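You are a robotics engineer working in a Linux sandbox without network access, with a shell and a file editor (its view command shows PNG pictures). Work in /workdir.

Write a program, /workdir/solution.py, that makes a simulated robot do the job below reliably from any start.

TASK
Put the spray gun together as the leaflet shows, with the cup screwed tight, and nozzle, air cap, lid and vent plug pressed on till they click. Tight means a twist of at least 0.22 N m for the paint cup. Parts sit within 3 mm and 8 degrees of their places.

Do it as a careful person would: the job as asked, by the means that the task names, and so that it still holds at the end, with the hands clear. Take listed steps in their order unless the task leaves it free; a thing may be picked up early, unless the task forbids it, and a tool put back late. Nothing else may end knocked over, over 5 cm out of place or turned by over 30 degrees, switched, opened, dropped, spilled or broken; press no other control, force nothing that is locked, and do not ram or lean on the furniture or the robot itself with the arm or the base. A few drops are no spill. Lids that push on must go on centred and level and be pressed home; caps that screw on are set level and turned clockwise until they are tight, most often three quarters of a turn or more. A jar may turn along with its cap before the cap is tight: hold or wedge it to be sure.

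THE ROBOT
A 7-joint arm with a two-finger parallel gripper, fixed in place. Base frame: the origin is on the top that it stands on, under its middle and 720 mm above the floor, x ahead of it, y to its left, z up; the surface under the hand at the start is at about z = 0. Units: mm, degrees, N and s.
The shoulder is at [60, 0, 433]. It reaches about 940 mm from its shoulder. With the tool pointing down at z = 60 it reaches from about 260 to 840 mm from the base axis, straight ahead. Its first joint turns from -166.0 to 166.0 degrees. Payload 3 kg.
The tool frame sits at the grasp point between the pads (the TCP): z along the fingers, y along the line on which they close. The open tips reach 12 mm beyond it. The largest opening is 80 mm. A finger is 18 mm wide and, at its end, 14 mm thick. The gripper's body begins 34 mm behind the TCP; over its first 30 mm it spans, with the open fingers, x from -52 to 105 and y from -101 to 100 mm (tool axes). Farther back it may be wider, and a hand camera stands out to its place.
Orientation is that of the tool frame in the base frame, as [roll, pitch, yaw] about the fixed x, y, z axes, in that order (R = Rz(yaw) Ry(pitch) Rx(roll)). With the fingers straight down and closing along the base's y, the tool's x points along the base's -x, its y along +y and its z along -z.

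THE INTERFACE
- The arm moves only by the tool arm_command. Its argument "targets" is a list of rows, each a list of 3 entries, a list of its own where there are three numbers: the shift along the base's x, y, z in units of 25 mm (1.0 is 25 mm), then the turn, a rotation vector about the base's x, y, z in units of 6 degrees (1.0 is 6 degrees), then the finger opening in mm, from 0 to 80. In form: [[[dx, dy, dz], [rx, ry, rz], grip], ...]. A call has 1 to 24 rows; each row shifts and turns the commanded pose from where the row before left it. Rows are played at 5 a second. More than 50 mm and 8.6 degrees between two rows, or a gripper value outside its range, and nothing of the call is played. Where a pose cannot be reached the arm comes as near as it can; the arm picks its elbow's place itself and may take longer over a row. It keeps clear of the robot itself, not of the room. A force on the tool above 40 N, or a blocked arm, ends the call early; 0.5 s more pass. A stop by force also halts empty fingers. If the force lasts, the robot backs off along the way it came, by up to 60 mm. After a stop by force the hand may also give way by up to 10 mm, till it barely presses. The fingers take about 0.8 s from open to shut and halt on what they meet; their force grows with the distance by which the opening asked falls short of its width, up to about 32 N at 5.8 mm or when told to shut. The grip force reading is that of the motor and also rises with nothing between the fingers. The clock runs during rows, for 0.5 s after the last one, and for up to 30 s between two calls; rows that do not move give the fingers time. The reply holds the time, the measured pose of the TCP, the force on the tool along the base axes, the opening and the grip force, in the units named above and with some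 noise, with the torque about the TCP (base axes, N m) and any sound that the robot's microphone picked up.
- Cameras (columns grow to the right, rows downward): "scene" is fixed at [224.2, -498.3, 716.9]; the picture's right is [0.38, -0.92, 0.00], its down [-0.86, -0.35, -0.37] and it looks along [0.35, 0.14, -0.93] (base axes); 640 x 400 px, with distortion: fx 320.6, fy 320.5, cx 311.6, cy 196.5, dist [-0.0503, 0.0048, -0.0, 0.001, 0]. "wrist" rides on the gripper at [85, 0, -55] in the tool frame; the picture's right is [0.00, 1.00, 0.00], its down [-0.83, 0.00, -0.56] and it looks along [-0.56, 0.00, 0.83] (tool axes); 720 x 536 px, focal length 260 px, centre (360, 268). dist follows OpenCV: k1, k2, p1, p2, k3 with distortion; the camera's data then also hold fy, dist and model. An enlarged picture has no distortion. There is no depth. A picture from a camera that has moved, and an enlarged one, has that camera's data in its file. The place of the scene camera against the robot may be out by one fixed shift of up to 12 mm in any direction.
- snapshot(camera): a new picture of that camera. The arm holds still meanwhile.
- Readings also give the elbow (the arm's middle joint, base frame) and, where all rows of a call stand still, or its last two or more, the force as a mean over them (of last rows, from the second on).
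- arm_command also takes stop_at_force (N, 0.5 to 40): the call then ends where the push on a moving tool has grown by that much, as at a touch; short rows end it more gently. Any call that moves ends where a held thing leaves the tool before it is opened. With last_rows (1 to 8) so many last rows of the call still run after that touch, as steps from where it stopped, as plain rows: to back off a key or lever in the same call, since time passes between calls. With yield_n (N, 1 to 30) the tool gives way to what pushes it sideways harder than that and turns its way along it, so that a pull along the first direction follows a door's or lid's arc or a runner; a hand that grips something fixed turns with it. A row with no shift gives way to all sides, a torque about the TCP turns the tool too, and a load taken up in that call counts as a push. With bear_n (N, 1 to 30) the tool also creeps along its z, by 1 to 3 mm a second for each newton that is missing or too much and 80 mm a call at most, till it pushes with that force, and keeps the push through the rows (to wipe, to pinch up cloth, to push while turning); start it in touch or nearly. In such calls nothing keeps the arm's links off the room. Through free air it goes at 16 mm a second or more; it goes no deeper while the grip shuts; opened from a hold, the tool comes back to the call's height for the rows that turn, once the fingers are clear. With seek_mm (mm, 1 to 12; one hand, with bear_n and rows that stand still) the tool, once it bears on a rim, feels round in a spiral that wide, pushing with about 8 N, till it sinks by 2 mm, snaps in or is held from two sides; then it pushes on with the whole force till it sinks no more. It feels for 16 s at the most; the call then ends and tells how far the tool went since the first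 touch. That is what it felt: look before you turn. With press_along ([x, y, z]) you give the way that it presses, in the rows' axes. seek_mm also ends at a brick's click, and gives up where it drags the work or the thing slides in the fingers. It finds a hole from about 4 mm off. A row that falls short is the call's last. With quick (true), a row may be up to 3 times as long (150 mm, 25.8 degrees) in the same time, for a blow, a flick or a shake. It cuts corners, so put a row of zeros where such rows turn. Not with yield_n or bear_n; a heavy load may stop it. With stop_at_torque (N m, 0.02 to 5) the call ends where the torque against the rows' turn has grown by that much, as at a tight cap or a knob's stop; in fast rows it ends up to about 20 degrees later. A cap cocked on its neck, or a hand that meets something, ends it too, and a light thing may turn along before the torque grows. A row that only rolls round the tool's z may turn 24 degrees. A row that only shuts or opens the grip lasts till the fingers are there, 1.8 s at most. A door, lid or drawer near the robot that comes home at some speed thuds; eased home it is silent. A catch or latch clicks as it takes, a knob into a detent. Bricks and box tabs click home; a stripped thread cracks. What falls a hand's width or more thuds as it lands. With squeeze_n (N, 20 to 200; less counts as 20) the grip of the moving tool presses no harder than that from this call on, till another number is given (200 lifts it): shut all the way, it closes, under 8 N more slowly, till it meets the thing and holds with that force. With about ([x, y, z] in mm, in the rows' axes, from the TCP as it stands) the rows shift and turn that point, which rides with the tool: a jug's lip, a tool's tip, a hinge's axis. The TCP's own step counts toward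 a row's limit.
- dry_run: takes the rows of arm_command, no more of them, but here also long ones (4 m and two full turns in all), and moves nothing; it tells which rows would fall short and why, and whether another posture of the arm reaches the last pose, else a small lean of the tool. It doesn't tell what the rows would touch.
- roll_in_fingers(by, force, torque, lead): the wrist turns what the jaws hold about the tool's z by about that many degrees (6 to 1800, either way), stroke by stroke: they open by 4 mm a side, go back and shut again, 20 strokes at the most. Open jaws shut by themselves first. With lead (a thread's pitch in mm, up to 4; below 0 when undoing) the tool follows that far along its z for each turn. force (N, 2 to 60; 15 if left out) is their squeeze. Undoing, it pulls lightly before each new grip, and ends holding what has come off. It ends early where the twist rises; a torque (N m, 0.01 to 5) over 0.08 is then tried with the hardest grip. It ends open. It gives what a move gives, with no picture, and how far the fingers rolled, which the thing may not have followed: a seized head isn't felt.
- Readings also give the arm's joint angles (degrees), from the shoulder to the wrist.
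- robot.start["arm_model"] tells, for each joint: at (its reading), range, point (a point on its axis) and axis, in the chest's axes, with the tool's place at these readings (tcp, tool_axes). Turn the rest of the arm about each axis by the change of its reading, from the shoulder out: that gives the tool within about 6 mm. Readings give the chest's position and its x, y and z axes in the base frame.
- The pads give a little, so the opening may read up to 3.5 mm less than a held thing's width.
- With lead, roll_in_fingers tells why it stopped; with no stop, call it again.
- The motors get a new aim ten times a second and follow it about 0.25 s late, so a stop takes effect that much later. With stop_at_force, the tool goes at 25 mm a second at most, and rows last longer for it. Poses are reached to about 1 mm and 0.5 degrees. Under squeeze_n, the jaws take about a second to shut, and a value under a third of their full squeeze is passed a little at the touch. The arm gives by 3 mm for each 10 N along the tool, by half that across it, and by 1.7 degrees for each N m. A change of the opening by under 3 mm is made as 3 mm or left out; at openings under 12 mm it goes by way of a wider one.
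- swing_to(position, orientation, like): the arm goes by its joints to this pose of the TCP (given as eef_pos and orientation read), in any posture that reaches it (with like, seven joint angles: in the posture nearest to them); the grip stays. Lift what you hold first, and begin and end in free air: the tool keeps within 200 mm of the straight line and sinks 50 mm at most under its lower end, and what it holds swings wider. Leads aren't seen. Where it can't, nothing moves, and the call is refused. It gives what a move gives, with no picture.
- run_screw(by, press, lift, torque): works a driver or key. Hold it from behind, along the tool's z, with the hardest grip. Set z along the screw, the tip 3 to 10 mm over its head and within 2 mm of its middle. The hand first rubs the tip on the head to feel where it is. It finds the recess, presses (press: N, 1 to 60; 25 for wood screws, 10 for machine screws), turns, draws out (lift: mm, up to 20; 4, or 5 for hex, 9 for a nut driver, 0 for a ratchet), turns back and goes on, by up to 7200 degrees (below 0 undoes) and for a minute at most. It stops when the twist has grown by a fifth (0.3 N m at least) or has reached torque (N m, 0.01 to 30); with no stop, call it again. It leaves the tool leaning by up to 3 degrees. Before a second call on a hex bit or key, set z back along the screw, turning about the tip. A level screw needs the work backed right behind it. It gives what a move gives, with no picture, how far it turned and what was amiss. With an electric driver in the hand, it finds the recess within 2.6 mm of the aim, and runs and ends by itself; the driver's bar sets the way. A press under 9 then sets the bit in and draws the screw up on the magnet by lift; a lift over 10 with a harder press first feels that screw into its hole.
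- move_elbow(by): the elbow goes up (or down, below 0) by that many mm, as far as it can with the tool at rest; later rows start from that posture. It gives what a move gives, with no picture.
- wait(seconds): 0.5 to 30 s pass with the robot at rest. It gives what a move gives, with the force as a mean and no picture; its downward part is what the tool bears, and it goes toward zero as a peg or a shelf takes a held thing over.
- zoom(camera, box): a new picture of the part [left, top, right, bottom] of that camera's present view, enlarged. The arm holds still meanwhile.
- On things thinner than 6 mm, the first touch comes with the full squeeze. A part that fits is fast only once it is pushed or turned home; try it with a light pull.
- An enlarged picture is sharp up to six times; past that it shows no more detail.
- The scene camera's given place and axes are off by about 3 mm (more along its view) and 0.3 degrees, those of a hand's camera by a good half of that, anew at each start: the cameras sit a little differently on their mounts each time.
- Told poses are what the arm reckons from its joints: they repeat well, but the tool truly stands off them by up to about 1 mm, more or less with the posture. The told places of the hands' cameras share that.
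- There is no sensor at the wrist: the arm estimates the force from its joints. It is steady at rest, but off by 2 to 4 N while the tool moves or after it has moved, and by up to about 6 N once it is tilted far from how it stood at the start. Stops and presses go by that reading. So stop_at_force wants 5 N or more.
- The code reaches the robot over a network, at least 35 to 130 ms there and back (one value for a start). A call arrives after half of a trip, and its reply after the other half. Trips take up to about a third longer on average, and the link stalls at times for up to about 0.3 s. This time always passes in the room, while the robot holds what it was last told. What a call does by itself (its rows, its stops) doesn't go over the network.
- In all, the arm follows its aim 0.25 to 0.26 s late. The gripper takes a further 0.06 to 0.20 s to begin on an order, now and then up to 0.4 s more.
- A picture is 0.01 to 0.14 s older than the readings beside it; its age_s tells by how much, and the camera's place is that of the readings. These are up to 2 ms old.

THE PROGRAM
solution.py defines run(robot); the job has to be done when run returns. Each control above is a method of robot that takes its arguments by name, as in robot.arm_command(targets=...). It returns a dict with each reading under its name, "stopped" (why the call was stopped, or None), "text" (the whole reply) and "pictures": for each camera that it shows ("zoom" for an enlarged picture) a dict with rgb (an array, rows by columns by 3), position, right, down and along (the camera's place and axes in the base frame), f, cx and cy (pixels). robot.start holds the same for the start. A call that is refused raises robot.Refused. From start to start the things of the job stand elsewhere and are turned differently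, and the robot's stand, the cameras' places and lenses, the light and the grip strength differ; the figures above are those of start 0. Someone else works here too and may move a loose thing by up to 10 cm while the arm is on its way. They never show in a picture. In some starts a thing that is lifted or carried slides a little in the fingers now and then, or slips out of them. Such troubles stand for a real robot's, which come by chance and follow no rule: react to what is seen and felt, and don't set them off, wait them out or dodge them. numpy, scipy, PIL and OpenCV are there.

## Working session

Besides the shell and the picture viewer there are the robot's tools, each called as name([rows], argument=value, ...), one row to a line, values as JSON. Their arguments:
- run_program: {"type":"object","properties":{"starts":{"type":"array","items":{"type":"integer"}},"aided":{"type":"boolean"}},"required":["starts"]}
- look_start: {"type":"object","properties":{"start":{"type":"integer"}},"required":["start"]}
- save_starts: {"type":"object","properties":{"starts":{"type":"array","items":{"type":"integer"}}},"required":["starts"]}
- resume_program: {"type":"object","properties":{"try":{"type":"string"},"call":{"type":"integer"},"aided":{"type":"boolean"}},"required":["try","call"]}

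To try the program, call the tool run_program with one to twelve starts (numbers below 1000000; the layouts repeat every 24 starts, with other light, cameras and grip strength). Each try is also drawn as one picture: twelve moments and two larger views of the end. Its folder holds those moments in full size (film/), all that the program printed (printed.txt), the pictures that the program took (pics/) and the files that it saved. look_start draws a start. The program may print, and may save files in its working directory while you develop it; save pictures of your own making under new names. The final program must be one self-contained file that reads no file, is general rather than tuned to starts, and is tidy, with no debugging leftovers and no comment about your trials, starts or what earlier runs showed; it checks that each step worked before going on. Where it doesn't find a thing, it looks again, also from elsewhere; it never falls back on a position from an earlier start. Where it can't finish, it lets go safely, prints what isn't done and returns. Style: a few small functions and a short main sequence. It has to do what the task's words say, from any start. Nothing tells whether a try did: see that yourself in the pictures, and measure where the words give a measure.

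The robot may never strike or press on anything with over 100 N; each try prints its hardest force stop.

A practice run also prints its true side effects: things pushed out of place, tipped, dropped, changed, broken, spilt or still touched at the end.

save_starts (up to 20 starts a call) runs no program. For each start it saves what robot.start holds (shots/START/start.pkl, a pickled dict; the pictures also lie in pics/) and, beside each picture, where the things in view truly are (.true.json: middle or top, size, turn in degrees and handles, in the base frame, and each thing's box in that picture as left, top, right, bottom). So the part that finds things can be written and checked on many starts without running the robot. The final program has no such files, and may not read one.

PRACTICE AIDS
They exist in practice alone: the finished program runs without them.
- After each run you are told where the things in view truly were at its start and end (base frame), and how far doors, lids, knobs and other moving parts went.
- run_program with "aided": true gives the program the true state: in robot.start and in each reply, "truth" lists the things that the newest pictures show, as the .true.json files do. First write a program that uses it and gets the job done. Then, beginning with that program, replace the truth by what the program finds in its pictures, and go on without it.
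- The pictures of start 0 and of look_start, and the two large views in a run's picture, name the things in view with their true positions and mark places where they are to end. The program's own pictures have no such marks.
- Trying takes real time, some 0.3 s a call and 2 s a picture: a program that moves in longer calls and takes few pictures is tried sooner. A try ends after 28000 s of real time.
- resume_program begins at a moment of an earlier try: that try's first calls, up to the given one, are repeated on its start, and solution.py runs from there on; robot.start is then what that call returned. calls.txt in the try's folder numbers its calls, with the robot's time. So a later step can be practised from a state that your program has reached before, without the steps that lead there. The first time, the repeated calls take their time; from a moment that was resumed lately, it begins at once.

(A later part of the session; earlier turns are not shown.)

```bash
cd /workdir; cat src/20_kinematics.py src/30_room.py; cat dev/ins.py dev/lg.sh dev/ed.py dev/build.sh
```

```text
# ---------------------------------------------------------------- the arm's kinematics and shape

SHOULDER = np.array([60.0, 0.0, 433.0])
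UPPER_ARM = np.array([82.5, 0.0, 316.0])
FOREARM = np.array([-82.5, 0.0, 384.0])
WRIST_TO_TCP = np.array([-88.0, 0.0, 207.0])
JOINT_AXES = (2, 1, 2, 1, 2, 1, 2)
JOINT_RANGE = np.radians([[-164, 164], [-99, 99], [-164, 164], [6, 174], [-164, 164], [-33, 179], [-209, 119]])

# Balls (x, y, z, radius) that fill each link, in that link's frame.
LINK_BALLS = [np.array(balls, float) for balls in (
    [(0, 0, -190, 60), (0, 0, -130, 58), (0, -30, -60, 58), (0, -70, 0, 58), (0, 0, 0, 58)],
    [(0, 70, 0, 58), (0, 35, 60, 58), (0, 0, 120, 58), (0, 0, 180, 58)],
    [(0, 0, 235, 58), (45, 30, 280, 55), (82, 55, 316, 55)],
    [(0, 0, 0, 55), (0, -55, 0, 55), (-40, -30, 40, 55), (-82, 0, 75, 58), (-82, 0, 120, 58)],
    [(0, 0, -230, 58), (0, 35, -190, 50), (0, 70, -150, 40), (0, 85, -110, 36), (0, 90, -70, 36),
     (0, 85, -30, 42), (0, 80, 0, 50), (0, 35, 0, 52)],
    [(0, 0, 0, 54), (-45, 0, 0, 52), (-52, 0, -38, 48), (-90, 0, -45, 52), (-88, 0, -10, 50), (-88, 0, 25, 50)])]
HAND_BALLS = np.vstack([
    grid([-16, 0, 16], np.linspace(-96, 96, 15), [-39], [8]),
    grid([0], np.linspace(-80, 80, 7), [-58, -84], [27]),
    grid([-47], [-14, 0, 14], [-50], [8]), grid([-40], [-8, 8], [-58, -72], [17]),
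    [(91, 0, -62, 25), (65, 0, -78, 11), (45, 0, -86, 11), (0, 0, -135, 54), (0, -55, -127, 30),
     (0, -78, -122, 24), (0, 70, -118, 16), (0, 92, -105, 16)]])
FINGER_BALLS = np.vstack([
    grid([-9, -3, 3, 9], [0, 7, 14], [12], [0]), grid([-9, 9], [0, 14], [6, 0, -7], [0]),
    grid([-3, 3], [7], [5, -3], [6]), grid([-4, 4], [15], [-14], [7]), grid([-4, 4], [20], [-26], [8])])
LINK_MARGIN = 8.0


def twist(frames, axis, angle):
    """Rotation matrices, turned about one of their own axes."""
    i, j = (axis + 1) % 3, (axis + 2) % 3
    cos, sin = np.cos(angle)[:, None], np.sin(angle)[:, None]
    out = frames.copy()
    out[..., i] = cos * frames[..., i] + sin * frames[..., j]
    out[..., j] = cos * frames[..., j] - sin * frames[..., i]
    return out


def link_frames(postures):
    """Axes and origins of the seven links for an array of postures; the last is the tool."""
    axes, frames = [], np.tile(np.eye(3), (len(postures), 1, 1))
    for axis, angle in zip(JOINT_AXES, postures.T):
        frames = twist(frames, axis, angle)
        axes.append(frames)
    shoulder = np.tile(SHOULDER, (len(postures), 1))
    elbow = shoulder + axes[2] @ UPPER_ARM
    wrist = elbow + axes[3] @ FOREARM
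    return axes, [shoulder, shoulder, shoulder, elbow, wrist, wrist, wrist + axes[5] @ WRIST_TO_TCP]


def postures_for(pose):
    """The postures that reach a tool pose, sampled over the last joint."""
    q7 = np.radians(np.arange(-205.0, 118.0, 4.0))
    sixth = twist(np.tile(pose[:3, :3], (len(q7), 1, 1)), 2, -q7)
    reach = pose[:3, 3] - sixth @ WRIST_TO_TCP - SHOULDER
    a, b = norm(UPPER_ARM), norm(FOREARM)
    seen = np.einsum("nij,ni->nj", sixth, reach)
    with np.errstate(invalid="ignore"):
        q4 = np.radians(angle_between(UPPER_ARM, FOREARM)) + np.arccos((norm(reach) ** 2 - a * a - b * b) / (2 * a * b))
        across = UPPER_ARM[0] * np.cos(q4) - UPPER_ARM[2] * np.sin(q4) + FOREARM[0]
        along = UPPER_ARM[0] * np.sin(q4) + UPPER_ARM[2] * np.cos(q4) + FOREARM[2]
        roll = np.arcsin(-seen[:, 1] / across)
    found = []
    for q5 in (roll, np.pi - roll):
        q6 = np.arctan2(across * np.cos(q5), along) - np.arctan2(seen[:, 0], seen[:, 2])
        third = twist(twist(twist(sixth, 1, -q6), 2, -q5), 1, -q4)
        for side in (1, -1):
            q1 = np.arctan2(side * third[:, 1, 2], side * third[:, 0, 2])
            q2 = side * np.arccos(np.clip(third[:, 2, 2], -1, 1))
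            q3 = np.arctan2(side * third[:, 2, 1], -side * third[:, 2, 0])
            found.append(np.column_stack([q1, q2, q3, q4, q5, q6, q7]))
    found = np.vstack(found)
    middle = JOINT_RANGE.mean(1)
    found = (found[np.isfinite(found).all(1)] - middle + np.pi) % (2 * np.pi) - np.pi + middle
    return found[joint_room(found) > 0]


def joint_room(postures):
    """How far the nearest joint limit is, in degrees."""
    return np.degrees(np.minimum(postures - JOINT_RANGE[:, 0], JOINT_RANGE[:, 1] - postures).min(-1))


def follow(postures, pose):
    """Move the postures as little as possible to a tool pose nearby; tells which of them got there."""
    for _ in range(6):
        axes, origins = link_frames(postures)
        hinges = [frames[:, :, axis] for frames, axis in zip(axes, JOINT_AXES)]
        jacobian = np.stack([np.hstack([np.cross(hinge, origins[6] - origin), 200 * hinge])
                             for hinge, origin in zip(hinges, origins)], -1)
        turn = Rotation.from_matrix(pose[:3, :3] @ axes[6].transpose(0, 2, 1)).as_rotvec()
        error = np.hstack([pose[:3, 3] - origins[6], 200 * turn])
        normal = jacobian @ jacobian.transpose(0, 2, 1) + 30 * np.eye(6)
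        step = (jacobian.transpose(0, 2, 1) @ np.linalg.solve(normal, error[..., None]))[..., 0]
        postures = postures + step / np.maximum(1, np.abs(step).max(1, keepdims=True) / 0.3)
    return postures, norm(error) < 1.0


def hand_balls(opening):
    """The hand and both fingers as balls in the tool frame."""
    finger = FINGER_BALLS + [0, opening / 2, 0, 0]
    return np.vstack([HAND_BALLS, finger, finger * [1, -1, 1, 1]])


def link_balls(postures, tool_balls):
    """For each link, the centres (postures, balls, 3) and the radii of its balls."""
    return [(np.einsum("nij,kj->nki", frames, balls[:, :3]) + origin[:, None], balls[:, 3])
            for frames, origin, balls in zip(*link_frames(postures), LINK_BALLS + [tool_balls])]


def strain(postures):
    """A cost that favours postures with the elbow up, a straight wrist and room at the limits."""
    room = np.degrees(np.minimum(postures - JOINT_RANGE[:, 0], JOINT_RANGE[:, 1] - postures))
    cramped = (np.maximum(0, 1 - room / [25, 15, 25, 12, 25, 20, 25]) ** 2).sum(1)
    stretched = np.maximum(0, 1 - (np.degrees(postures[:, 3]) - 27) / 25) ** 2
    return 3 * cramped + 3 * stretched + 0.25 * postures[:, 2] ** 2 + 0.2 * postures[:, 4] ** 2


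# ---------------------------------------------------------------- obstacles and paths

Block = namedtuple("Block", "pose half round")


def box(pose, low, high):
    low, high = np.array(low, float), np.array(high, float)
    return Block(pose @ shift((low + high) / 2), (high - low) / 2, False)


def rod(pose, start, end, radius):
    start, end = np.array(start, float), np.array(end, float)
    return Block(pose @ frame((start + end) / 2, end - start), np.array([radius, radius, norm(end - start) / 2]), True)


def block_distance(block, points):
    p = np.abs(local(block.pose, points))
    if block.round:
        over = np.column_stack([np.hypot(p[:, 0], p[:, 1]), p[:, 2]]) - block.half[1:]
    else:
        over = p - block.half
    return norm(np.maximum(over, 0)) + np.minimum(over.max(1), 0)


def gap_to(blocks, centres, radii, far=40.0):
    """For each set of balls (sets, balls, 3), its clearance from the blocks, up to far."""
    points, radii = centres.reshape(-1, 3), np.tile(radii, len(centres))
    low, high = (points - radii[:, None] - far).T.copy(), (points + radii[:, None] + far).T.copy()
    gaps = np.full(len(points), far)
    for block in blocks:
        middle, extent = block.pose[:3, 3], np.abs(block.pose[:3, :3]) @ block.half
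        near = np.flatnonzero(low[2] < middle[2] + extent[2])
        for k in range(3):
            near = near[(low[k, near] < middle[k] + extent[k]) & (high[k, near] > middle[k] - extent[k])]
        if len(near):
            gaps[near] = np.minimum(gaps[near], block_distance(block, points[near]) - radii[near])
    return gaps.reshape(len(centres), -1).min(1)


def shadowed(eye, points, blocks):
    """Which points lie behind one of the blocks, seen from the eye."""
    hidden = np.zeros(len(points), bool)
    for block in blocks:
        start, ends = local(block.pose, eye), local(block.pose, points)
        with np.errstate(divide="ignore", invalid="ignore"):
            times = (np.array([-block.half, block.half])[:, None] - start) / (ends - start)
        enter, leave = times.min(0).max(1), times.max(0).min(1)
        hidden |= (enter < leave) & (leave > 0) & (enter < 1)
    return hidden


STAND = [box(BASE, (-198, -130, 72), (149, 219, 101)), rod(BASE, (10, 0, 0), (10, 0, 75), 115),
         rod(BASE, (-160, 172, 100), (-160, 172, 1300), 28), rod(BASE, (-160, 172, 100), (-160, 172, 116), 46),
         rod(BASE, (60, 0, 100), (60, 0, 240), 72), box(BASE, (-98, -92, 100), (70, 92, 200))]
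CLUTTER_HEIGHT = 40.0


class Room:
    """Everything that the arm has to keep clear of, as named lists of blocks."""

    def __init__(self, scene_camera):
        self.things = {"stand": STAND, "table": [box(BASE, (-2000, -2000, -200), (2000, 2000, 0))],
                       "scene camera": [box(shift(scene_camera), (-45, -45, -35), (45, 45, 400))]}
        self.random = np.random.default_rng(0)

    def blocks(self, without=()):
        return [block for name, blocks in self.things.items() if name not in without for block in blocks]

    def tool_gap(self, poses, balls, without=()):
        """The clearance of balls that ride on the tool, for an array of tool poses."""
        if not len(poses):
            return np.zeros(0)
        centres = np.einsum("nij,kj->nki", poses[:, :3, :3], balls[:, :3]) + poses[:, None, :3, 3]
        return gap_to(self.blocks(without), centres, balls[:, 3], far=15.0)

    def arm_gap(self, postures, tool_balls, with_tool=True):
        """The clearance of the arm from the room and from itself, for an array of postures."""
        links = link_balls(postures, tool_balls)

        def joined(*which):
            return np.concatenate([links[k][0] for k in which], 1), np.concatenate([links[k][1] for k in which])

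        def apart(one, other):
            return (norm(one[0][:, :, None] - other[0][:, None]) - one[1][:, None] - other[1]).min((1, 2))

        big = tool_balls[:, 3] > 10
        hand = links[6][0][:, big], links[6][1][big]
        gaps = [gap_to(self.blocks(), *joined(2, 3, 4, 5)) - LINK_MARGIN,
                apart(joined(4, 5), joined(0, 1)), apart(hand, joined(0, 1, 2, 3)) - 5,
                apart(hand, (links[4][0][:, :4], links[4][1][:4])) + 10]
        if with_tool:
            gaps.append(gap_to(self.blocks(), *links[6]))
        return np.min(gaps, 0)

    def route(self, start, goal, tool_balls):
        """Postures between which the arm can swing freely from start to goal, or None."""
        def gap(postures):
            axes, origins = link_frames(postures)
            lowest = (axes[6][:, 2] @ tool_balls[:, :3].T - tool_balls[:, 3]).min(1) + origins[6][:, 2]
            return np.minimum(self.arm_gap(postures, tool_balls), np.maximum(lowest - CLUTTER_HEIGHT, 3))

        at_ends = gap(np.array([start, goal]))

        def free(a, b):
            steps = np.linspace(a, b, int(np.degrees(np.abs(b - a).max()) / 1.5) + 2)
            from_ends = np.degrees(np.abs(steps[:, None] - [start, goal]).max(2))
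            needed = np.minimum(18.0, (at_ends - 1.5 + 0.5 * from_ends).min(1))
            return all((gap(steps[k]) >= needed[k]).all() for k in (slice(2, None, 5), slice(None)) if len(steps[k]))

        path = [start, goal] if free(start, goal) else self.grow_trees(start, goal, free)
        if path is None:
            return None
        short = [0]
        while short[-1] < len(path) - 1:
            here = short[-1]
            short.append(next(k for k in range(len(path) - 1, here, -1) if k == here + 1 or free(path[here], path[k])))
        return [path[k] for k in short]

    def grow_trees(self, start, goal, free):
        """Grow a tree of postures from each end until the two meet."""
        trees = [[[start]], [[goal]]]
        for count in range(1, 700):
            own, other = trees[count % 2], trees[1 - count % 2]
            aim = start + self.random.random() * (goal - start) + self.random.normal(0, 0.35 + count / 500, 7)
            aim = np.clip(aim, JOINT_RANGE[:, 0] + 0.08, JOINT_RANGE[:, 1] - 0.08)
            branch = min(own, key=lambda b: norm(b[-1] - aim))
            new = branch[-1] + unit(aim - branch[-1]) * min(norm(aim - branch[-1]), self.random.uniform(0.2, 0.9))
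            if not free(branch[-1], new):
                continue
            own.append(branch + [new])
            for meeting in sorted(other, key=lambda b: norm(b[-1] - new))[:2]:
                if free(new, meeting[-1]):
                    path = own[-1] + meeting[::-1]
                    return path if count % 2 == 0 else path[::-1]
        return None

    def low_way(self, start, end, turn, tool_balls):
        """Tool poses from start to end, turning as given and no higher than the things in between ask for, or None."""
        move = end[:3, 3] - start[:3, 3]
        shares = np.linspace(0, 1, int(max(norm(move[:2]) / 19, norm(turn) / 6)) + 2)
        poses = np.array([moved(start, share * move, share * turn) for share in shares])
        poses[:, 2, 3] = CLUTTER_HEIGHT - (poses[:, 2, :3] @ tool_balls[:, :3].T - tool_balls[:, 3]).min(1)
        blocked = np.arange(len(poses))
        for _ in range(35):
            blocked = blocked[self.tool_gap(poses[blocked], tool_balls) < 14]
            poses[blocked, 2, 3] += 10
        heights = np.concatenate([[start[2, 3]], poses[:, 2, 3], [end[2, 3]]])
        apart = np.abs(np.arange(len(heights)) - np.arange(1, len(heights) - 1)[:, None])
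        poses[:, 2, 3] = (heights - 18 * np.maximum(apart - 1, 0)).max(1)
        way = [start] + [pose for a, b in zip([start, *poses], [*poses, end]) for pose in in_steps(a, b, 27, 7)]
        gaps = self.tool_gap(np.array(way), tool_balls)
        return way if gaps.min() > min(6, gaps[0], gaps[-1]) - 1 else None

    def postures_along(self, poses, tool_balls, first=None):
        """The postures from which straight moves lead through the poses, the postures they end in, and their costs."""
        first = postures = postures_for(poses[0]) if first is None else first
        costs = strain(first)
        for k, pose in enumerate(poses):
            if not len(postures):
                break
            after, there = follow(postures, pose) if k else (postures, True)
            gaps = self.arm_gap(after, tool_balls, with_tool=False)
            good = there & (joint_room(after) > 2.5) & (gaps > 0) & (np.abs(after - postures).max(1) < 0.8)
            costs = np.maximum(costs, strain(after) + np.maximum(0, 1 - gaps / 20))
            first, postures, costs = first[good], after[good], costs[good]
        return first, postures, costs


def is_gentle(start, goal):
    """Whether the tool stays near the straight line in a swing from one posture to the other."""
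    tool = link_frames(np.linspace(start, goal, 13))[1][6]
    straight = np.linspace(tool[0], tool[-1], 13)
    return norm(tool - straight).max() < 110 and tool[:, 2].min() > straight[:, 2].min() - 25


import sys,glob,re
for d in sorted(sum((glob.glob('/workdir/runs/'+g+'*') for g in sys.argv[1].split(',')),[])):
    L=open(d+'/log.txt').read().split('\n'); cur=None; out=[]
    for l in L:
        m=re.search(r'put_on (.*)',l)
        if m: cur=[m.group(1)]; out.append(cur); continue
        if cur is None: continue
        if 'stop_at_force' in l or 'bear_n' in l:
            f=re.search(r"'(stop_at_force|bear_n)': (\d+)",l); at=[float(x) for x in re.search(r'at \[(.*?)\]',l).group(1).split()]
            w=re.search(r'first touch: (\[.*?\])',l)
            cur.append(('S'+(w.group(1).replace(' ','') if w else '') if 'bear' in f.group(1) else 'F'+f.group(2))+':%.1f'%(at[0] if cur[0] in('nozzle','air cap') else at[2])+('*' if 'snap' in l else ''))
        m=re.search(r'look_on_gun (None|\[.*?\]) (\S+).*HELD tilt (\S+) (\[.*?\])?',l)
        if m: cur.append('v%s/%s t%s T%s'%(m.group(1).strip('[]').split()[-1],m.group(2),m.group(3),','.join('%.0f'%float(x) for x in m.group(4).strip('[]').split()) if m.group(4) else ''))
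        m=re.search(r'feel_in (\w+)',l)
        if m: cur.append('|' if m.group(1)=='False' else 'ok')
        if 'ok' in cur: cur=None
    for c in out:
        if len(sys.argv)<3 or re.search(sys.argv[2],' '.join(c)): print(d.split('/')[-1].replace('start',''),' '.join(c))
#!/bin/bash
# lg.sh RUNGLOB [grep pattern]
for d in /workdir/runs/$1*; do echo "== $(basename $d)"; grep -v "part_sightings\|   swing \|^ *[0-9]* *[0-9]* *\(survey\|take\|close_on\|put_on\)" $d/log.txt | grep -E "${2:-.}" | sed 's/stopped in row [0-9]*: //; s/; the commanded pose is now the measured one//; s/it sank and bears again, or is held from two sides/SANK/; s/the tool went since the first touch/went/; s/arm_command //; s/the force on the tool changed by as much.*tool got/FSTOP/; s/(the readings are from after the stop)//; s/  */ /g; s/\[ /[/g' | cut -c1-${3:-220}; done
def sub(f,a,b,n=1):
    f='/workdir/'+(f if '/' in f else __import__('glob').glob('/workdir/src/'+f+'*')[0][9:])
    s=open(f).read(); assert a in s,(f,a); open(f,'w').write(s.replace(a,b) if n==0 else s.replace(a,b,n))
def between(f,a,b,new):
    f='/workdir/'+(f if '/' in f else __import__('glob').glob('/workdir/src/'+f+'*')[0][9:])
    s=open(f).read(); i=s.index(a); j=s.index(b,i+1) if b else len(s); open(f,'w').write(s[:i]+new+s[j:])
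#!/bin/bash
cd /workdir; cat src/*.py "$@" > solution.py
```

```bash
cd /workdir; python3 dev/ins.py 026,027 | cut -c1-200; cat tmp/i3.py
```

```text
026_0 nozzle F8:58.3 F15:55.8 v2.96/0.66 t0.4 T4,-0,0 ok
026_0 air cap F8:51.8 F15:51.8 v1.61/0.60 t0.1 T3,-0,0 ok
026_0 strainer F8:194.7 S[-0.4,-0.6,-10.5]:184.3 v0.1/0.79 t0.3 T1,-1,0 ok
026_0 seal F8:171.9 S[-0.2,-0.1,-11.5]:159.0 F15:158.5 v-0.08/0.65 t1.1 T0,-0,0 ok
026_0 cup
026_1 nozzle F8:58.5 F15:57.3 v4.27/0.72 t0.2 T5,-0,0 ok
026_1 air cap F8:52.0 F15:50.4* v0.02/0.64 t0.6 T1,-0,0 ok
026_1 strainer F8:178.5 v2.31/0.79 t0.9 T-0,-1,0 ok
026_6 nozzle F8:56.5 F15:55.5 v3.63/0.69 t0.2 T4,0,0 ok
026_6 air cap F8:50.8 F15:50.7 v0.76/0.67 t0.2 T1,0,0 ok
026_6 strainer F8:188.9 S[-0.2,-0.3,-10.6]:178.3 v0.5/0.71 t0.4 T-0,0,0 ok
026_6 seal F8:172.9 S[-0.2,-0.1,-6.1]:166.5 F15:159.6 v0.39/0.74 t2.2 T-0,0,0 ok
026_6 cup F8:200.2 v3.98/0.57 t0.6 T-0,0,4 ok
026_6 sieve F8:248.8 v-0.4/0.76 t0.1 T-1,-0,0 ok
026_6 lid F8:242.3 F15:240.8* v0.4/0.80 t0.2 T-0,0,-0 ok
026_6 vent plug F8:281.2 S[1.1,0.6,0.3]:281.3 F15:279.0 v4.42/0.96 t1.4 T-0,0,5 ok
026_9 nozzle F8:56.3 F15:54.9 v3.9/0.69 t0.5 T5,1,0 ok
027_0 nozzle F8:57.5 F15:56.0 v4.36/0.66 t0.3 T5,-0,0 ok
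027_0 air cap F8:52.5 F15:52.4 v1.8/0.80 t0.2 T3,-0,0 ok
027_0 strainer F8:182.8 v0.36/0.80 t0.8 T0,-1,0 ok
027_0 seal F8:171.1 F15:159.7 v0.19/0.74 t1.5 T0,-0,0 ok
027_0 cup F8:215.0 vNone/0.49 t0.6 T1,-0,4 ok
027_0 sieve F8:249.2 v-0.35/0.83 t0.1 T0,1,0 ok
027_0 lid F8:239.0 F15:238.9 v2.04/0.77 t0.2 T0,-0,1 ok
027_0 vent plug F8:275.0 S[-1.3,-0.5,-0.2]:274.5 F15:272.3 v4.66/0.83 t2.4 T1,-0,5 ok
027_1 nozzle F8:59.8 F15:57.9 v3.91/0.77 t0.2 T5,-1,0 ok
027_1 air cap F8:52.2 F15:51.0* v0.31/0.78 t0.5 T1,-0,0 ok
027_1 strainer F8:189.5 S[-0.7,0.1,-10.7]:178.5 v-0.86/0.73 t0.4 T-0,-0,0 ok
027_1 seal F8:173.6 S[-0.9,-0.7,-5.6]:167.8 F15:166.3 v7.2/0.68 t0.6 T1,0,7 ok
027_1 cup F8:213.6 v4.25/0.59 t0.4 T1,-0,4 ok
027_1 sieve F8:248.5 v0.06/0.79 t0.2 T1,-0,0 ok
027_1 lid F8:242.1 F15:241.7 v4.75/0.74 t8.6 T1,2,4 ok
027_1 vent plug F8:284.6 S[2.4,5.4,-2.7]:282.1 F15:281.8 v0.97/0.65 t1.2 T-3,-2,6 ok
027_4 nozzle F8:58.8 F15:56.8 v3.97/0.74 t0.6 T5,1,0 ok
027_4 air cap F8:52.0 F15:50.8* v-0.17/0.80 t0.3 T0,1,0 ok
027_4 strainer F8:194.7 S[-1.2,0.2,0.1]:184.4 v0.35/0.84 t0.9 T1,1,0 ok
027_4 seal F8:173.8 S[0.3,-0.5,-5.3]:168.4 F15:168.4 v9.92/0.68 t0.3 T1,2,9 ok
027_4 cup F8:200.3 v4.65/0.57 t0.4 T1,1,4 ok
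027_4 sieve F8:249.1 v-0.29/0.82 t0.1 T1,2,0 ok
027_4 lid F8:238.9 F15:238.9 v1.84/0.83 t0.3 T1,1,1 ok
027_4 vent plug F8:279.4 S[-0.9,0.1,-2.0]:277.0 F15:273.2* v0.61/0.93 t0.1 T1,1,1 ok
027_6 nozzle F8:57.2 F15:55.1 v3.37/0.69 t0.4 T4,0,0 ok
027_6 air cap F8:51.0 F15:51.1 v0.5/0.81 t0.2 T1,0,1 ok
027_6 strainer F8:189.0 S[-0.8,-0.4,-10.5]:178.7 v-0.08/0.83 t1.1 T1,-0,0 ok
027_6 seal F8:174.5 S[-1.0,-0.4,-8.5]:165.0 F15:159.9 v0.3/0.72 t0.4 T1,1,0 ok
027_6 cup F8:200.2 vNone/0.52 t0.5 T-0,0,4 ok
027_6 sieve v-0.2/0.85 t0.1 T-0,0,0 ok
027_6 lid F8:241.9 F15:240.8* v0.5/0.84 t0.1 T-0,0,-0 ok
027_6 vent plug
027_6 vent plug F8:280.2 S[-0.1,-1.4,0.4]:279.5 F15:277.1 v4.71/0.90 t4.6 T-1,-0,5 ok
027_7 nozzle F8:57.5 F15:56.0 v3.72/0.76 t0.5 T4,-0,0 ok
027_7 air cap F8:52.5 F15:51.0* v-0.26/0.81 t0.2 T0,-0,0 ok
027_7 strainer F8:177.3 v-0.98/0.80 t2.4 T-0,1,0 ok
027_7 seal F8:171.8 F15:170.7 v8.03/0.69 t2.1 T-4,1,14 ok
027_7 cup F7:218.6 F8:218.6 S[1.7,-2.1,-4.1]:214.2 vNone/0.32 t2.2 T2,2,12 | F8:210.2 S[-1.2,1.2,-2.0]:208.3 v5.7/0.60 t0.9 T-0,-1,6 ok
027_7 sieve F8:248.9 v0.88/0.82 t0.3 T-0,1,0 ok
027_7 lid F8:239.0 F15:237.9* v0.67/0.82 t0.3 T-0,-0,-0 ok
027_7 vent plug F8:278.8 S[0.5,-1.2,-0.1]:278.4 F15:273.6 v2.04/0.98 t0.8 T1,-0,2 ok
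027_9 nozzle F8:56.8 F15:55.6 v3.65/0.69 t2.6 T5,1,1 ok
027_9 air cap F8:51.4 F15:51.3 v-0.04/0.83 t0.3 T1,1,0 ok
027_9 strainer v-0.06/0.87 t0.2 T1,1,0 ok
027_9 seal F8:169.5 F15:160.1 v-0.38/0.71 t1.7 T-0,1,0 ok
027_9 cup F8:216.9 v4.53/0.59 t0.3 T-0,1,4 ok
027_9 sieve v-0.74/0.78 t0.5 T-1,1,0 ok
027_9 lid F15:239.4 v0.58/0.81 t0.3 T-0,1,1 ok
027_9 vent plug F8:282.1 S[-0.4,-0.3,0.0]:281.6 F15:275.3* v1.59/0.93 t1.0 T-0,1,2 ok
exec(open('/workdir/dev/lib.py').read())
import re
NAMES={p.name:p for p in PARTS}
R={}
for d in sorted(sum((glob.glob('/workdir/runs/'+g+'*') for g in sys.argv[1].split(',')),[])):
    L=open(d+'/log.txt').read().split('\n'); cur=None
    for l in L:
        m=re.search(r'put_on (.*)',l)
        if m: cur=NAMES[m.group(1)]; err=None; went=None; first=True; continue
        if cur is None: continue
        m=re.search(r'look_in_hand True.*err \[(.*?)\] (v\S+)',l)
        if m and first: err=np.array(m.group(1).split(),float); hp=loadpic(d+'/'+m.group(2)+'.pkl')
        m=re.search(r'look_at_seat \[(.*?)\] \S+ (v\S+)',l)
        if m and first: so=np.array(m.group(1).split(),float); first=False; sp=loadpic(d+'/'+m.group(2)+'.pkl')
        m=re.search(r'first touch: \[(.*?)\]',l)
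        if m and went is None: went=np.array(m.group(1).split(','),float)
        m=re.search(r'look_on_gun .*tilt \S+ \[(.*?)\] v',l)
        if m: T=np.array(m.group(1).split(),float)
        if ' is on.' in l:
            G=hp.gun; seat=G@cur.seat.pose; ax=seat[:3,2]; sight=cur.middle(hp.items[0])-hp.eye; a=unit(sight-ax*(sight@ax)); b=np.cross(ax,a)
            serr=G[:3,:3]@(so-T); mis=serr-err
            h,sh=fit(cur.shape,hp.items[0],[hp],(5,5,5,3,3,3),1.0,gun_blocks(G),size_doubt=0)
            dh=cur.middle(h)-cur.middle(hp.items[0])
            lathes=GUN.lathes+[l.at(NAMES[n].seat.pose) for n in hp.mounted for l in NAMES[n].shape.lathes]
            g,sg=fit(Shape(lathes,blocks=GUN.blocks),sp.items[0],[sp],(5,5,5,.03,.03,.1),1.0,cur.blocks(hp.items[0]),size_doubt=0)
            ds=(g@cur.seat.pose)[:3,3]-(sp.items[0]@cur.seat.pose)[:3,3]
            print(d[14:].replace('start',''),'%-9s'%cur.name,'view %3.0f'%angle_between(-sight,ax),'handerr(sight) %5.1f size %5.1f'%(err@unit(sight),dh@unit(sight)),'seaterr a %5.1f size %5.1f'%(serr@a,ds@a),'mis a %5.1f -> %5.1f'%(mis@a,(mis+ds-dh)@a),'' if went is None else 'seek a %5.1f'%(-went@a))
            R.setdefault(cur.name,[]).append((mis@a,(mis-dh)@a,(mis+ds)@a,(mis+ds-dh)@a,dh@unit(sight),ds@a))
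            cur=None
for k,v in R.items(): print(k,np.mean(v,0),np.std(v,0))
```

```bash
cd /workdir; ls runs | tail -20; dev/lg.sh 027_start1 '.' 200 | tail -70; cat dev/lib.py
```

```text
019_start3
020_start3
021_start3
022_start1
022_start3
022_start5
022_start8
023_start1
024_start1
025_start1
026_start0
026_start1
026_start6
026_start9
027_start0
027_start1
027_start4
027_start6
027_start7
027_start9
 537 836 identify v103_survey ['vent plug'] 0.2s
 541 843 identify v104_survey ['vent plug'] 0.2s
 545 850 identify v105_survey ['vent plug'] 0.2s
 548 853 identify v106_survey ['vent plug'] 0.2s
 551 856 identify v107_survey ['vent plug'] 0.2s
 555 862 identify v108_survey ['vent plug'] 0.2s
 559 868 identify v109_survey ['vent plug'] 0.2s
 563 873 identify v110_survey ['vent plug'] 0.2s
 568 880 identify v111_survey ['vent plug'] 0.2s
 572 886 identify v112_survey ['vent plug'] 0.2s
 575 889 identify v113_survey ['vent plug'] 0.2s
 578 895 identify v114_survey ['vent plug'] 0.2s
 581 900 identify v115_survey ['vent plug'] 0.2s
 581 900 >>> Trouble with the vent plug: it was not found.
 581 900 get_clear
 584 902 identify v116_survey ['vent plug'] 0.2s
 587 907 identify v117_survey ['vent plug'] 0.2s
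 590 911 identify v118_survey ['vent plug'] 0.2s
 593 914 identify v119_survey ['vent plug'] 0.2s
 598 923 identify v120_survey ['vent plug'] 0.2s
 602 930 identify v121_survey ['vent plug'] 0.2s
 605 934 identify v122_survey ['vent plug'] 0.2s
 608 937 identify v123_survey ['vent plug'] 0.2s
 611 941 identify v124_survey ['vent plug'] 0.2s
 614 946 identify v125_survey ['vent plug'] 0.2s
 617 950 identify v126_survey ['vent plug'] 0.2s
 621 956 identify v127_survey ['vent plug'] 0.2s
 624 961 identify v128_survey ['vent plug'] 0.2s
 629 969 identify v129_survey ['vent plug'] 0.2s
 634 976 identify v130_survey ['vent plug'] 0.2s
 639 986 identify v131_survey ['vent plug'] 0.2s
 639 986 >>> Trouble with the vent plug: it was not found.
 639 986 get_clear
 642 988 identify v132_survey ['vent plug'] 0.2s
 646 994 identify v133_survey ['vent plug'] 0.2s
 649 998 identify v134_survey ['vent plug'] 0.2s
 652 1004 identify v135_survey ['vent plug'] 0.2s
 657 1011 identify v136_survey ['vent plug'] 0.2s
 661 1017 identify v137_survey ['vent plug'] 0.2s
 664 1021 identify v138_survey ['vent plug'] 0.2s
 667 1026 identify v139_survey ['vent plug'] 0.2s
 671 1032 identify v140_survey ['vent plug'] 0.1s
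 677 1041 identify v141_survey ['vent plug'] 0.2s
 682 1049 identify v142_survey ['vent plug'] 0.2s
 685 1054 identify v143_survey ['vent plug'] 0.2s
 688 1058 identify v144_survey ['vent plug'] 0.1s
 691 1061 identify v145_survey ['vent plug'] 0.2s
 694 1065 identify v146_survey ['vent plug'] 0.2s
 699 1075 identify v147_survey ['vent plug'] 0.2s
 699 1075 >>> Trouble with the vent plug: it was not found.
 699 1075 get_clear
 702 1078 identify v148_survey ['vent plug'] 0.2s
 706 1085 identify v149_survey ['vent plug'] 0.2s
 709 1089 identify v150_survey ['vent plug'] 0.2s
 713 1094 identify v151_survey ['vent plug'] 0.2s
 718 1103 identify v152_survey ['vent plug'] 0.2s
 721 1107 identify v153_survey ['vent plug'] 0.2s
 724 1111 identify v154_survey ['vent plug'] 0.2s
 727 1115 identify v155_survey ['vent plug'] 0.2s
 731 1120 identify v156_survey ['vent plug'] 0.2s
 737 1130 identify v157_survey ['vent plug'] 0.2s
 740 1135 identify v158_survey ['vent plug'] 0.2s
 743 1139 identify v159_survey ['vent plug'] 0.2s
 746 1143 identify v160_survey ['vent plug'] 0.2s
 749 1147 identify v161_survey ['vent plug'] 0.2s
 753 1154 identify v162_survey ['vent plug'] 0.2s
 758 1164 identify v163_survey ['vent plug'] 0.1s
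 758 1164 >>> Trouble with the vent plug: it was not found.
 758 1164 get_clear
 758 1164 >>> Stopped, as the vent plug would not go on. Not done: vent plug.
import glob,pickle,os,sys,time
for _f in sorted(glob.glob('/workdir/src/*.py'))+['/workdir/dev/truthtab.py']:
    exec(compile(open(_f).read(),_f,'exec'))
np.set_printoptions(precision=2,suppress=True,linewidth=200)
def loadpic(f):
    d=pickle.load(open(f,'rb')); p=Picture.__new__(Picture); p.__dict__.update(d)
    if p.rgb.ndim<3: p.rgb=cv2.imdecode(p.rgb,1)
    return p
def pic(i,name): return loadpic(f'/workdir/data/{i}/{name}.pkl')
def gun_true(i): return shift(TRUTH[i]['O'])@spin(Z,TRUTH[i]['a'])
FULL={'nozzle':'fluid nozzle','cap':'air cap','strainer':'paint strainer','seal':'cup seal','cup':'paint cup','sieve':'cup sieve','lid':'cup lid','plug':'vent plug'}
def sheet(ims,cols,w,out='/workdir/tmp/a.png',labels=None):
    h=int(w*536/720); L=[]
    for k,im in enumerate(ims):
        if im.ndim==2: im=np.dstack([im]*3)
        c=cv2.resize(np.ascontiguousarray(im[:,:,::-1]),(w,h),interpolation=cv2.INTER_AREA)
        cv2.putText(c,str(labels[k] if labels else k),(3,13),0,0.45,(0,0,0),3); cv2.putText(c,str(labels[k] if labels else k),(3,13),0,0.45,(0,255,255),1); L.append(c)
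    while len(L)%cols: L.append(L[0]*0)
    cv2.imwrite(out,np.vstack([np.hstack(L[i:i+cols]) for i in range(0,len(L),cols)]))
def overlay(p,items,covers=(),gamma=1.0,up=1):
    im=(255*(p.rgb/255.)**gamma).astype(np.uint8).copy()
    if up>1: im=cv2.resize(im,None,fx=up,fy=up,interpolation=cv2.INTER_CUBIC)
    for k,(shape,pose) in enumerate(items):
        P,T=shape.edges(local(pose,p.eye)); P=carry(pose,P); ok=~p.hidden(P,covers)
        for (x,y) in (p.project(P[ok])+0.5)*up-0.5:
            if abs(x)<5000 and abs(y)<5000: cv2.circle(im,(int(x*16),int(y*16)),20,[(255,0,255),(0,255,0),(0,255,255)][k%3],-1,cv2.LINE_AA,4)
    return im
if os.path.exists('/workdir/data/mounts.pkl'): MOUNTS=pickle.load(open('/workdir/data/mounts.pkl','rb'))
def cpic(i,name):
    p=pic(i,name); p.pose=p.tool@MOUNTS[i][0]; return p
def wire(p,blocks,im=None,col=(255,0,255),gamma=0.8):
    if im is None: im=(255*(p.rgb/255.)**gamma).astype(np.uint8).copy()
    for b in blocks:
        if b.round:
            a=np.linspace(0,2*np.pi,25); L=[np.column_stack([np.cos(a),np.sin(a),0*a+s])*b.half for s in(-1,1)]
        else:
            C=grid([-1,1],[-1,1],[-1,1]); L=[np.array([c,d])*b.half for c in C for d in C if (c!=d).sum()==1 and c.sum()<d.sum()]
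        for l in L:
            W=carry(b.pose,l)
            if local(p.pose,W)[:,2].min()>5: cv2.polylines(im,[(p.project(W)*16).astype(np.int32)],False,col,1,cv2.LINE_AA,4)
    return im
SHORT=dict(zip(PARTS,'nozzle cap strainer seal cup sieve lid plug'.split()))
def true_pose(part,c,yaw,tilt):
    z=Z if tilt<45 else heading(yaw+(-90 if part is NOZZLE else 180))
    P=frame(c,z,np.cross(Z,z) if tilt>=45 else X); return P@shift((0,0,-part.length/2))
def tpose(i,part):
    c,yaw,tilt=TRUTH[i]['T'][FULL[SHORT[part]]]; P=true_pose(part,c,yaw-90*(part is PLUG and i in (2,9,16,21)),tilt)
    base={NOZZLE:18,CAP:18}.get(part,max(z for z in (0,5,18,26) if z<carry(P,part.skin)[:,2].min()+2)); return shift(Z*(base-carry(P,part.skin)[:,2].min()))@P
def leaflet_true(i):
    c,yaw,_=TRUTH[i]['T']['spray gun leaflet']; return shift((c[0],c[1],0))@spin(Z,yaw)
def scatter(sets,xr,yr,size=(760,760)):
    im=np.full((size[1],size[0],3),255,np.uint8); f=lambda x,y:(((x-xr[0])/(xr[1]-xr[0])*size[0]),((yr[1]-y)/(yr[1]-yr[0])*size[1]))
    for x in np.arange(np.ceil(xr[0]*2)/2,xr[1],0.5): a=int(f(x,0)[0]); im[:,a]=220; cv2.putText(im,'%.1f'%x,(a+2,size[1]-5),0,0.4,(0,0,0))
    for y in np.arange(np.ceil(yr[0]*2)/2,yr[1],0.5): a=min(int(f(0,y)[1]),size[1]-1); im[a]=220; cv2.putText(im,'%.1f'%y,(2,a-2),0,0.4,(0,0,0))
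    for (x,y,c) in sets:
        a,b=f(x,y); ok=(a>0)&(a<size[0]-2)&(b>0)&(b<size[1]-2); im[b[ok].astype(int),a[ok].astype(int)]=c[::-1]; im[b[ok].astype(int)+1,a[ok].astype(int)]=c[::-1]
    return im
def table_colour(p,G):
    px=p.project(carry(G,grid(np.arange(-450,450,15),np.arange(-280,120,15),[0]))); px=px[p.holds(px)].astype(int); return np.median(p.rgb[px[:,1],px[:,0]],0)
_tc={}
def cpic(i,name):
    p=pic(i,name); p.pose=p.tool@MOUNTS[i][0]
    if i not in _tc: _tc[i]=table_colour(pic(i,'survey0'),MOUNTS[i][1])
    p.table_colour=_tc[i]; return p
if os.path.exists('/workdir/data/leaflets.pkl'): LEAF=pickle.load(open('/workdir/data/leaflets.pkl','rb'))
```

```bash
cd /workdir; dev/lg.sh 027_start1 '.' 190 | grep -v "identify" | awk '/sieve is on/{f=1} f' | head -50; dev/lg.sh 027_start1 '40 N|exceed|above' 250
```

```text
 303 484 >>> The sieve is on.
 303 484 choose_taking lid direct c3.3 lean -0 tilt 1 open 12 held [-4. -0. 12.82] at [85. -72. 18.] 6.4s
 308 499 look_before_taking [0.79 1.74 0.02 -0.2 0.69 -0.04] 0.84 err [1.09 0.34 0.08] v051_prelid 0.1s
 322 514 look_in_hand True [0.17 0.35 -0.03 0.19 0.57 -0. ] 0.70 w 56.2 err [1.22 0.71 0.28] v052_handlid 0.1s
 324 522 carry 25 top 296 [32. -10. -18. 152. -4. 38. -117.] off [5. -0. -5. -0. -1. 0. 1.]
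 327 524 look_in_hand True [0.15 0.28 0.49 0.07 0.14 -0. ] 0.75 w 56.2 err [-1.11 -0.05 -0.63] v053_handlid 0.1s
 329 525 look_at_seat [1. 0.03 -0.34] 0.68 v054_seatlid 0.7s
 336 536 . {'stop_at_force': 8} at [0.74 4.27 242.1 ] F [-2.54 -1.42 1.6 ] w 56.2 FSTOP []
 337 538 . {'stop_at_force': 15} at [0.39 4.06 241.7 ] F [-1.34 -1.35 3.8 ] w 56.2 FSTOP []
 339 539 look_at_seat [0.63 0.04 -0.33] 0.67 v055_seatlid 0.8s
 339 539 look_on_gun [0.47 -0.02 4.75] 0.74 col 0.88 HELD tilt 8.6 [1.31 2.43 3.95] v056_onlid 1.2s
 339 539 feel_in True 1.2s
 344 545 look_at_seat [0.54 0.01 -0.17] 0.69 0.6s
 344 545 look_on_gun [0.22 -0.07 1.73] 0.88 col 0.71 tilt 0.2 [0.62 -1.1 0.95] v057_onlid 1.0s
 353 558 . {'stop_at_force': 7} at [-0.73 -0.05 275. ] F [-2.4 -0.71 1.4 ] w 3.4 FSTOP []
 354 562 . {'stop_at_force': 24} at [-0.52 0.17 273.8 ] F [-1.27 -0.85 1.2 ] w 3.4 FSTOP ['heard: snap']
 357 566 press_home True heard: snap 0.4s
 360 568 look_at_seat [1.26 0.21 0.07] 0.75 0.6s
 360 568 look_on_gun [0.09 0.02 0.13] 0.85 col 0.75 tilt 0.2 [1.32 -0.39 -0.05] v058_onlid 1.0s
 360 568 >>> The lid is on.
 360 568 choose_taking vent plug direct c5.9 lean 67 tilt 22 open 5 held [13.71 0. 14.29] at [-167. 52. 8.] 1.7s
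 363 577 look_before_taking [0.88 1.56 0. -0.1 -0.27 -1.63] 0.85 err [1.11 -0.06 -0.04] v059_preventplug 0.1s
 363 577 choose_taking vent plug direct c6.7 lean 75 tilt 14 open 5 held [21. 0. 12.97] at [-169. 52. 8.] 2.1s
 367 583 look_before_taking [0.06 0.3 -0. -0.09 -0.22 -0.04] 0.83 err [1.16 0.23 0. ] v060_preventplug 0.1s
 380 597 look_in_hand True [0.26 0.52 0.31 0.15 -0.67 -0.53] 0.84 w 14.6 err [1.23 0.26 -0.26] v061_handventplug 0.1s
 382 605 carry 26 top 323 [-29. -4. 17. 156. 86. 76. -150.] off [3. 0. -4. 0. -0. 0. 0.]
 385 607 look_in_hand True [0.18 -0.41 -0. -0.04 -0.28 0.13] 0.83 w 14.6 err [-0.14 0.04 0.45] v062_handventplug 0.1s
 387 608 look_at_seat [0.48 -0.97 0.05] 0.82 v063_seatventplug 1.0s
 394 617 . {'stop_at_force': 8} at [6.62 2.66 284.6 ] F [-1.97 -2.69 2. ] w 14.6 FSTOP []
 395 628 . {'bear_n': 10, 'seek_mm': 2.5} at [0.89 0.74 282.1 ] F [-0.28 -2.69 1.8 ] w 14.8 SANK ['went: [2.4, 5.4, -2.7]']
 396 631 . {'stop_at_force': 15} at [0.75 0.31 281.8 ] F [-0.98 -2.41 1.5 ] w 14.8 FSTOP []
 398 632 look_at_seat [0.64 -0.89 -0.08] 0.80 v064_seatventplug 1.0s
 398 632 look_on_gun [-0.05 0.08 0.97] 0.65 col 0.66 HELD tilt 1.2 [-2.92 -1.82 6. ] v065_onventplug 1.2s
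 398 632 feel_in True 1.3s
 399 634 . {} at [0.61 0.31 281.1 ] F [-0.49 -1.34 -1.6 ] w 23.7 ['heard: thud']
 400 635 . {} at [35.91 21.05 291. ] F [-2.33 -3.19 -0.1 ] w 23.7 ['heard: thud']
 405 642 look_at_seat [1.12 0.23 -0.01] 0.79 0.8s
 405 642 look_on_gun None 0.30 col 0.00 tilt 1.4 [-850.91 -472.88 -973. ] v066_onventplug 1.1s
 405 642 >>> Trouble with the vent plug: it is not on the gun.
 405 642 get_clear
 407 644 look_at_seat [1.14 0.21 0.02] 0.79 0.7s
 407 644 look_on_gun None 0.30 col 0.00 tilt 1.4 [-850.91 -472.88 -973. ] v067_onventplug 0.9s
 466 728 >>> Trouble with the vent plug: it was not found.
 466 728 get_clear
 524 818 >>> Trouble with the vent plug: it was not found.
 524 818 get_clear
 581 900 >>> Trouble with the vent plug: it was not found.
 581 900 get_clear
 639 986 >>> Trouble with the vent plug: it was not found.
 639 986 get_clear
== 027_start1
 208 288 . {'stop_at_force': 24} at [-0.52 0.31 163.4 ] F [-0.92 -1.06 1.7 ] w 22.1 the force on the tool passed its limit at 40 N []
```

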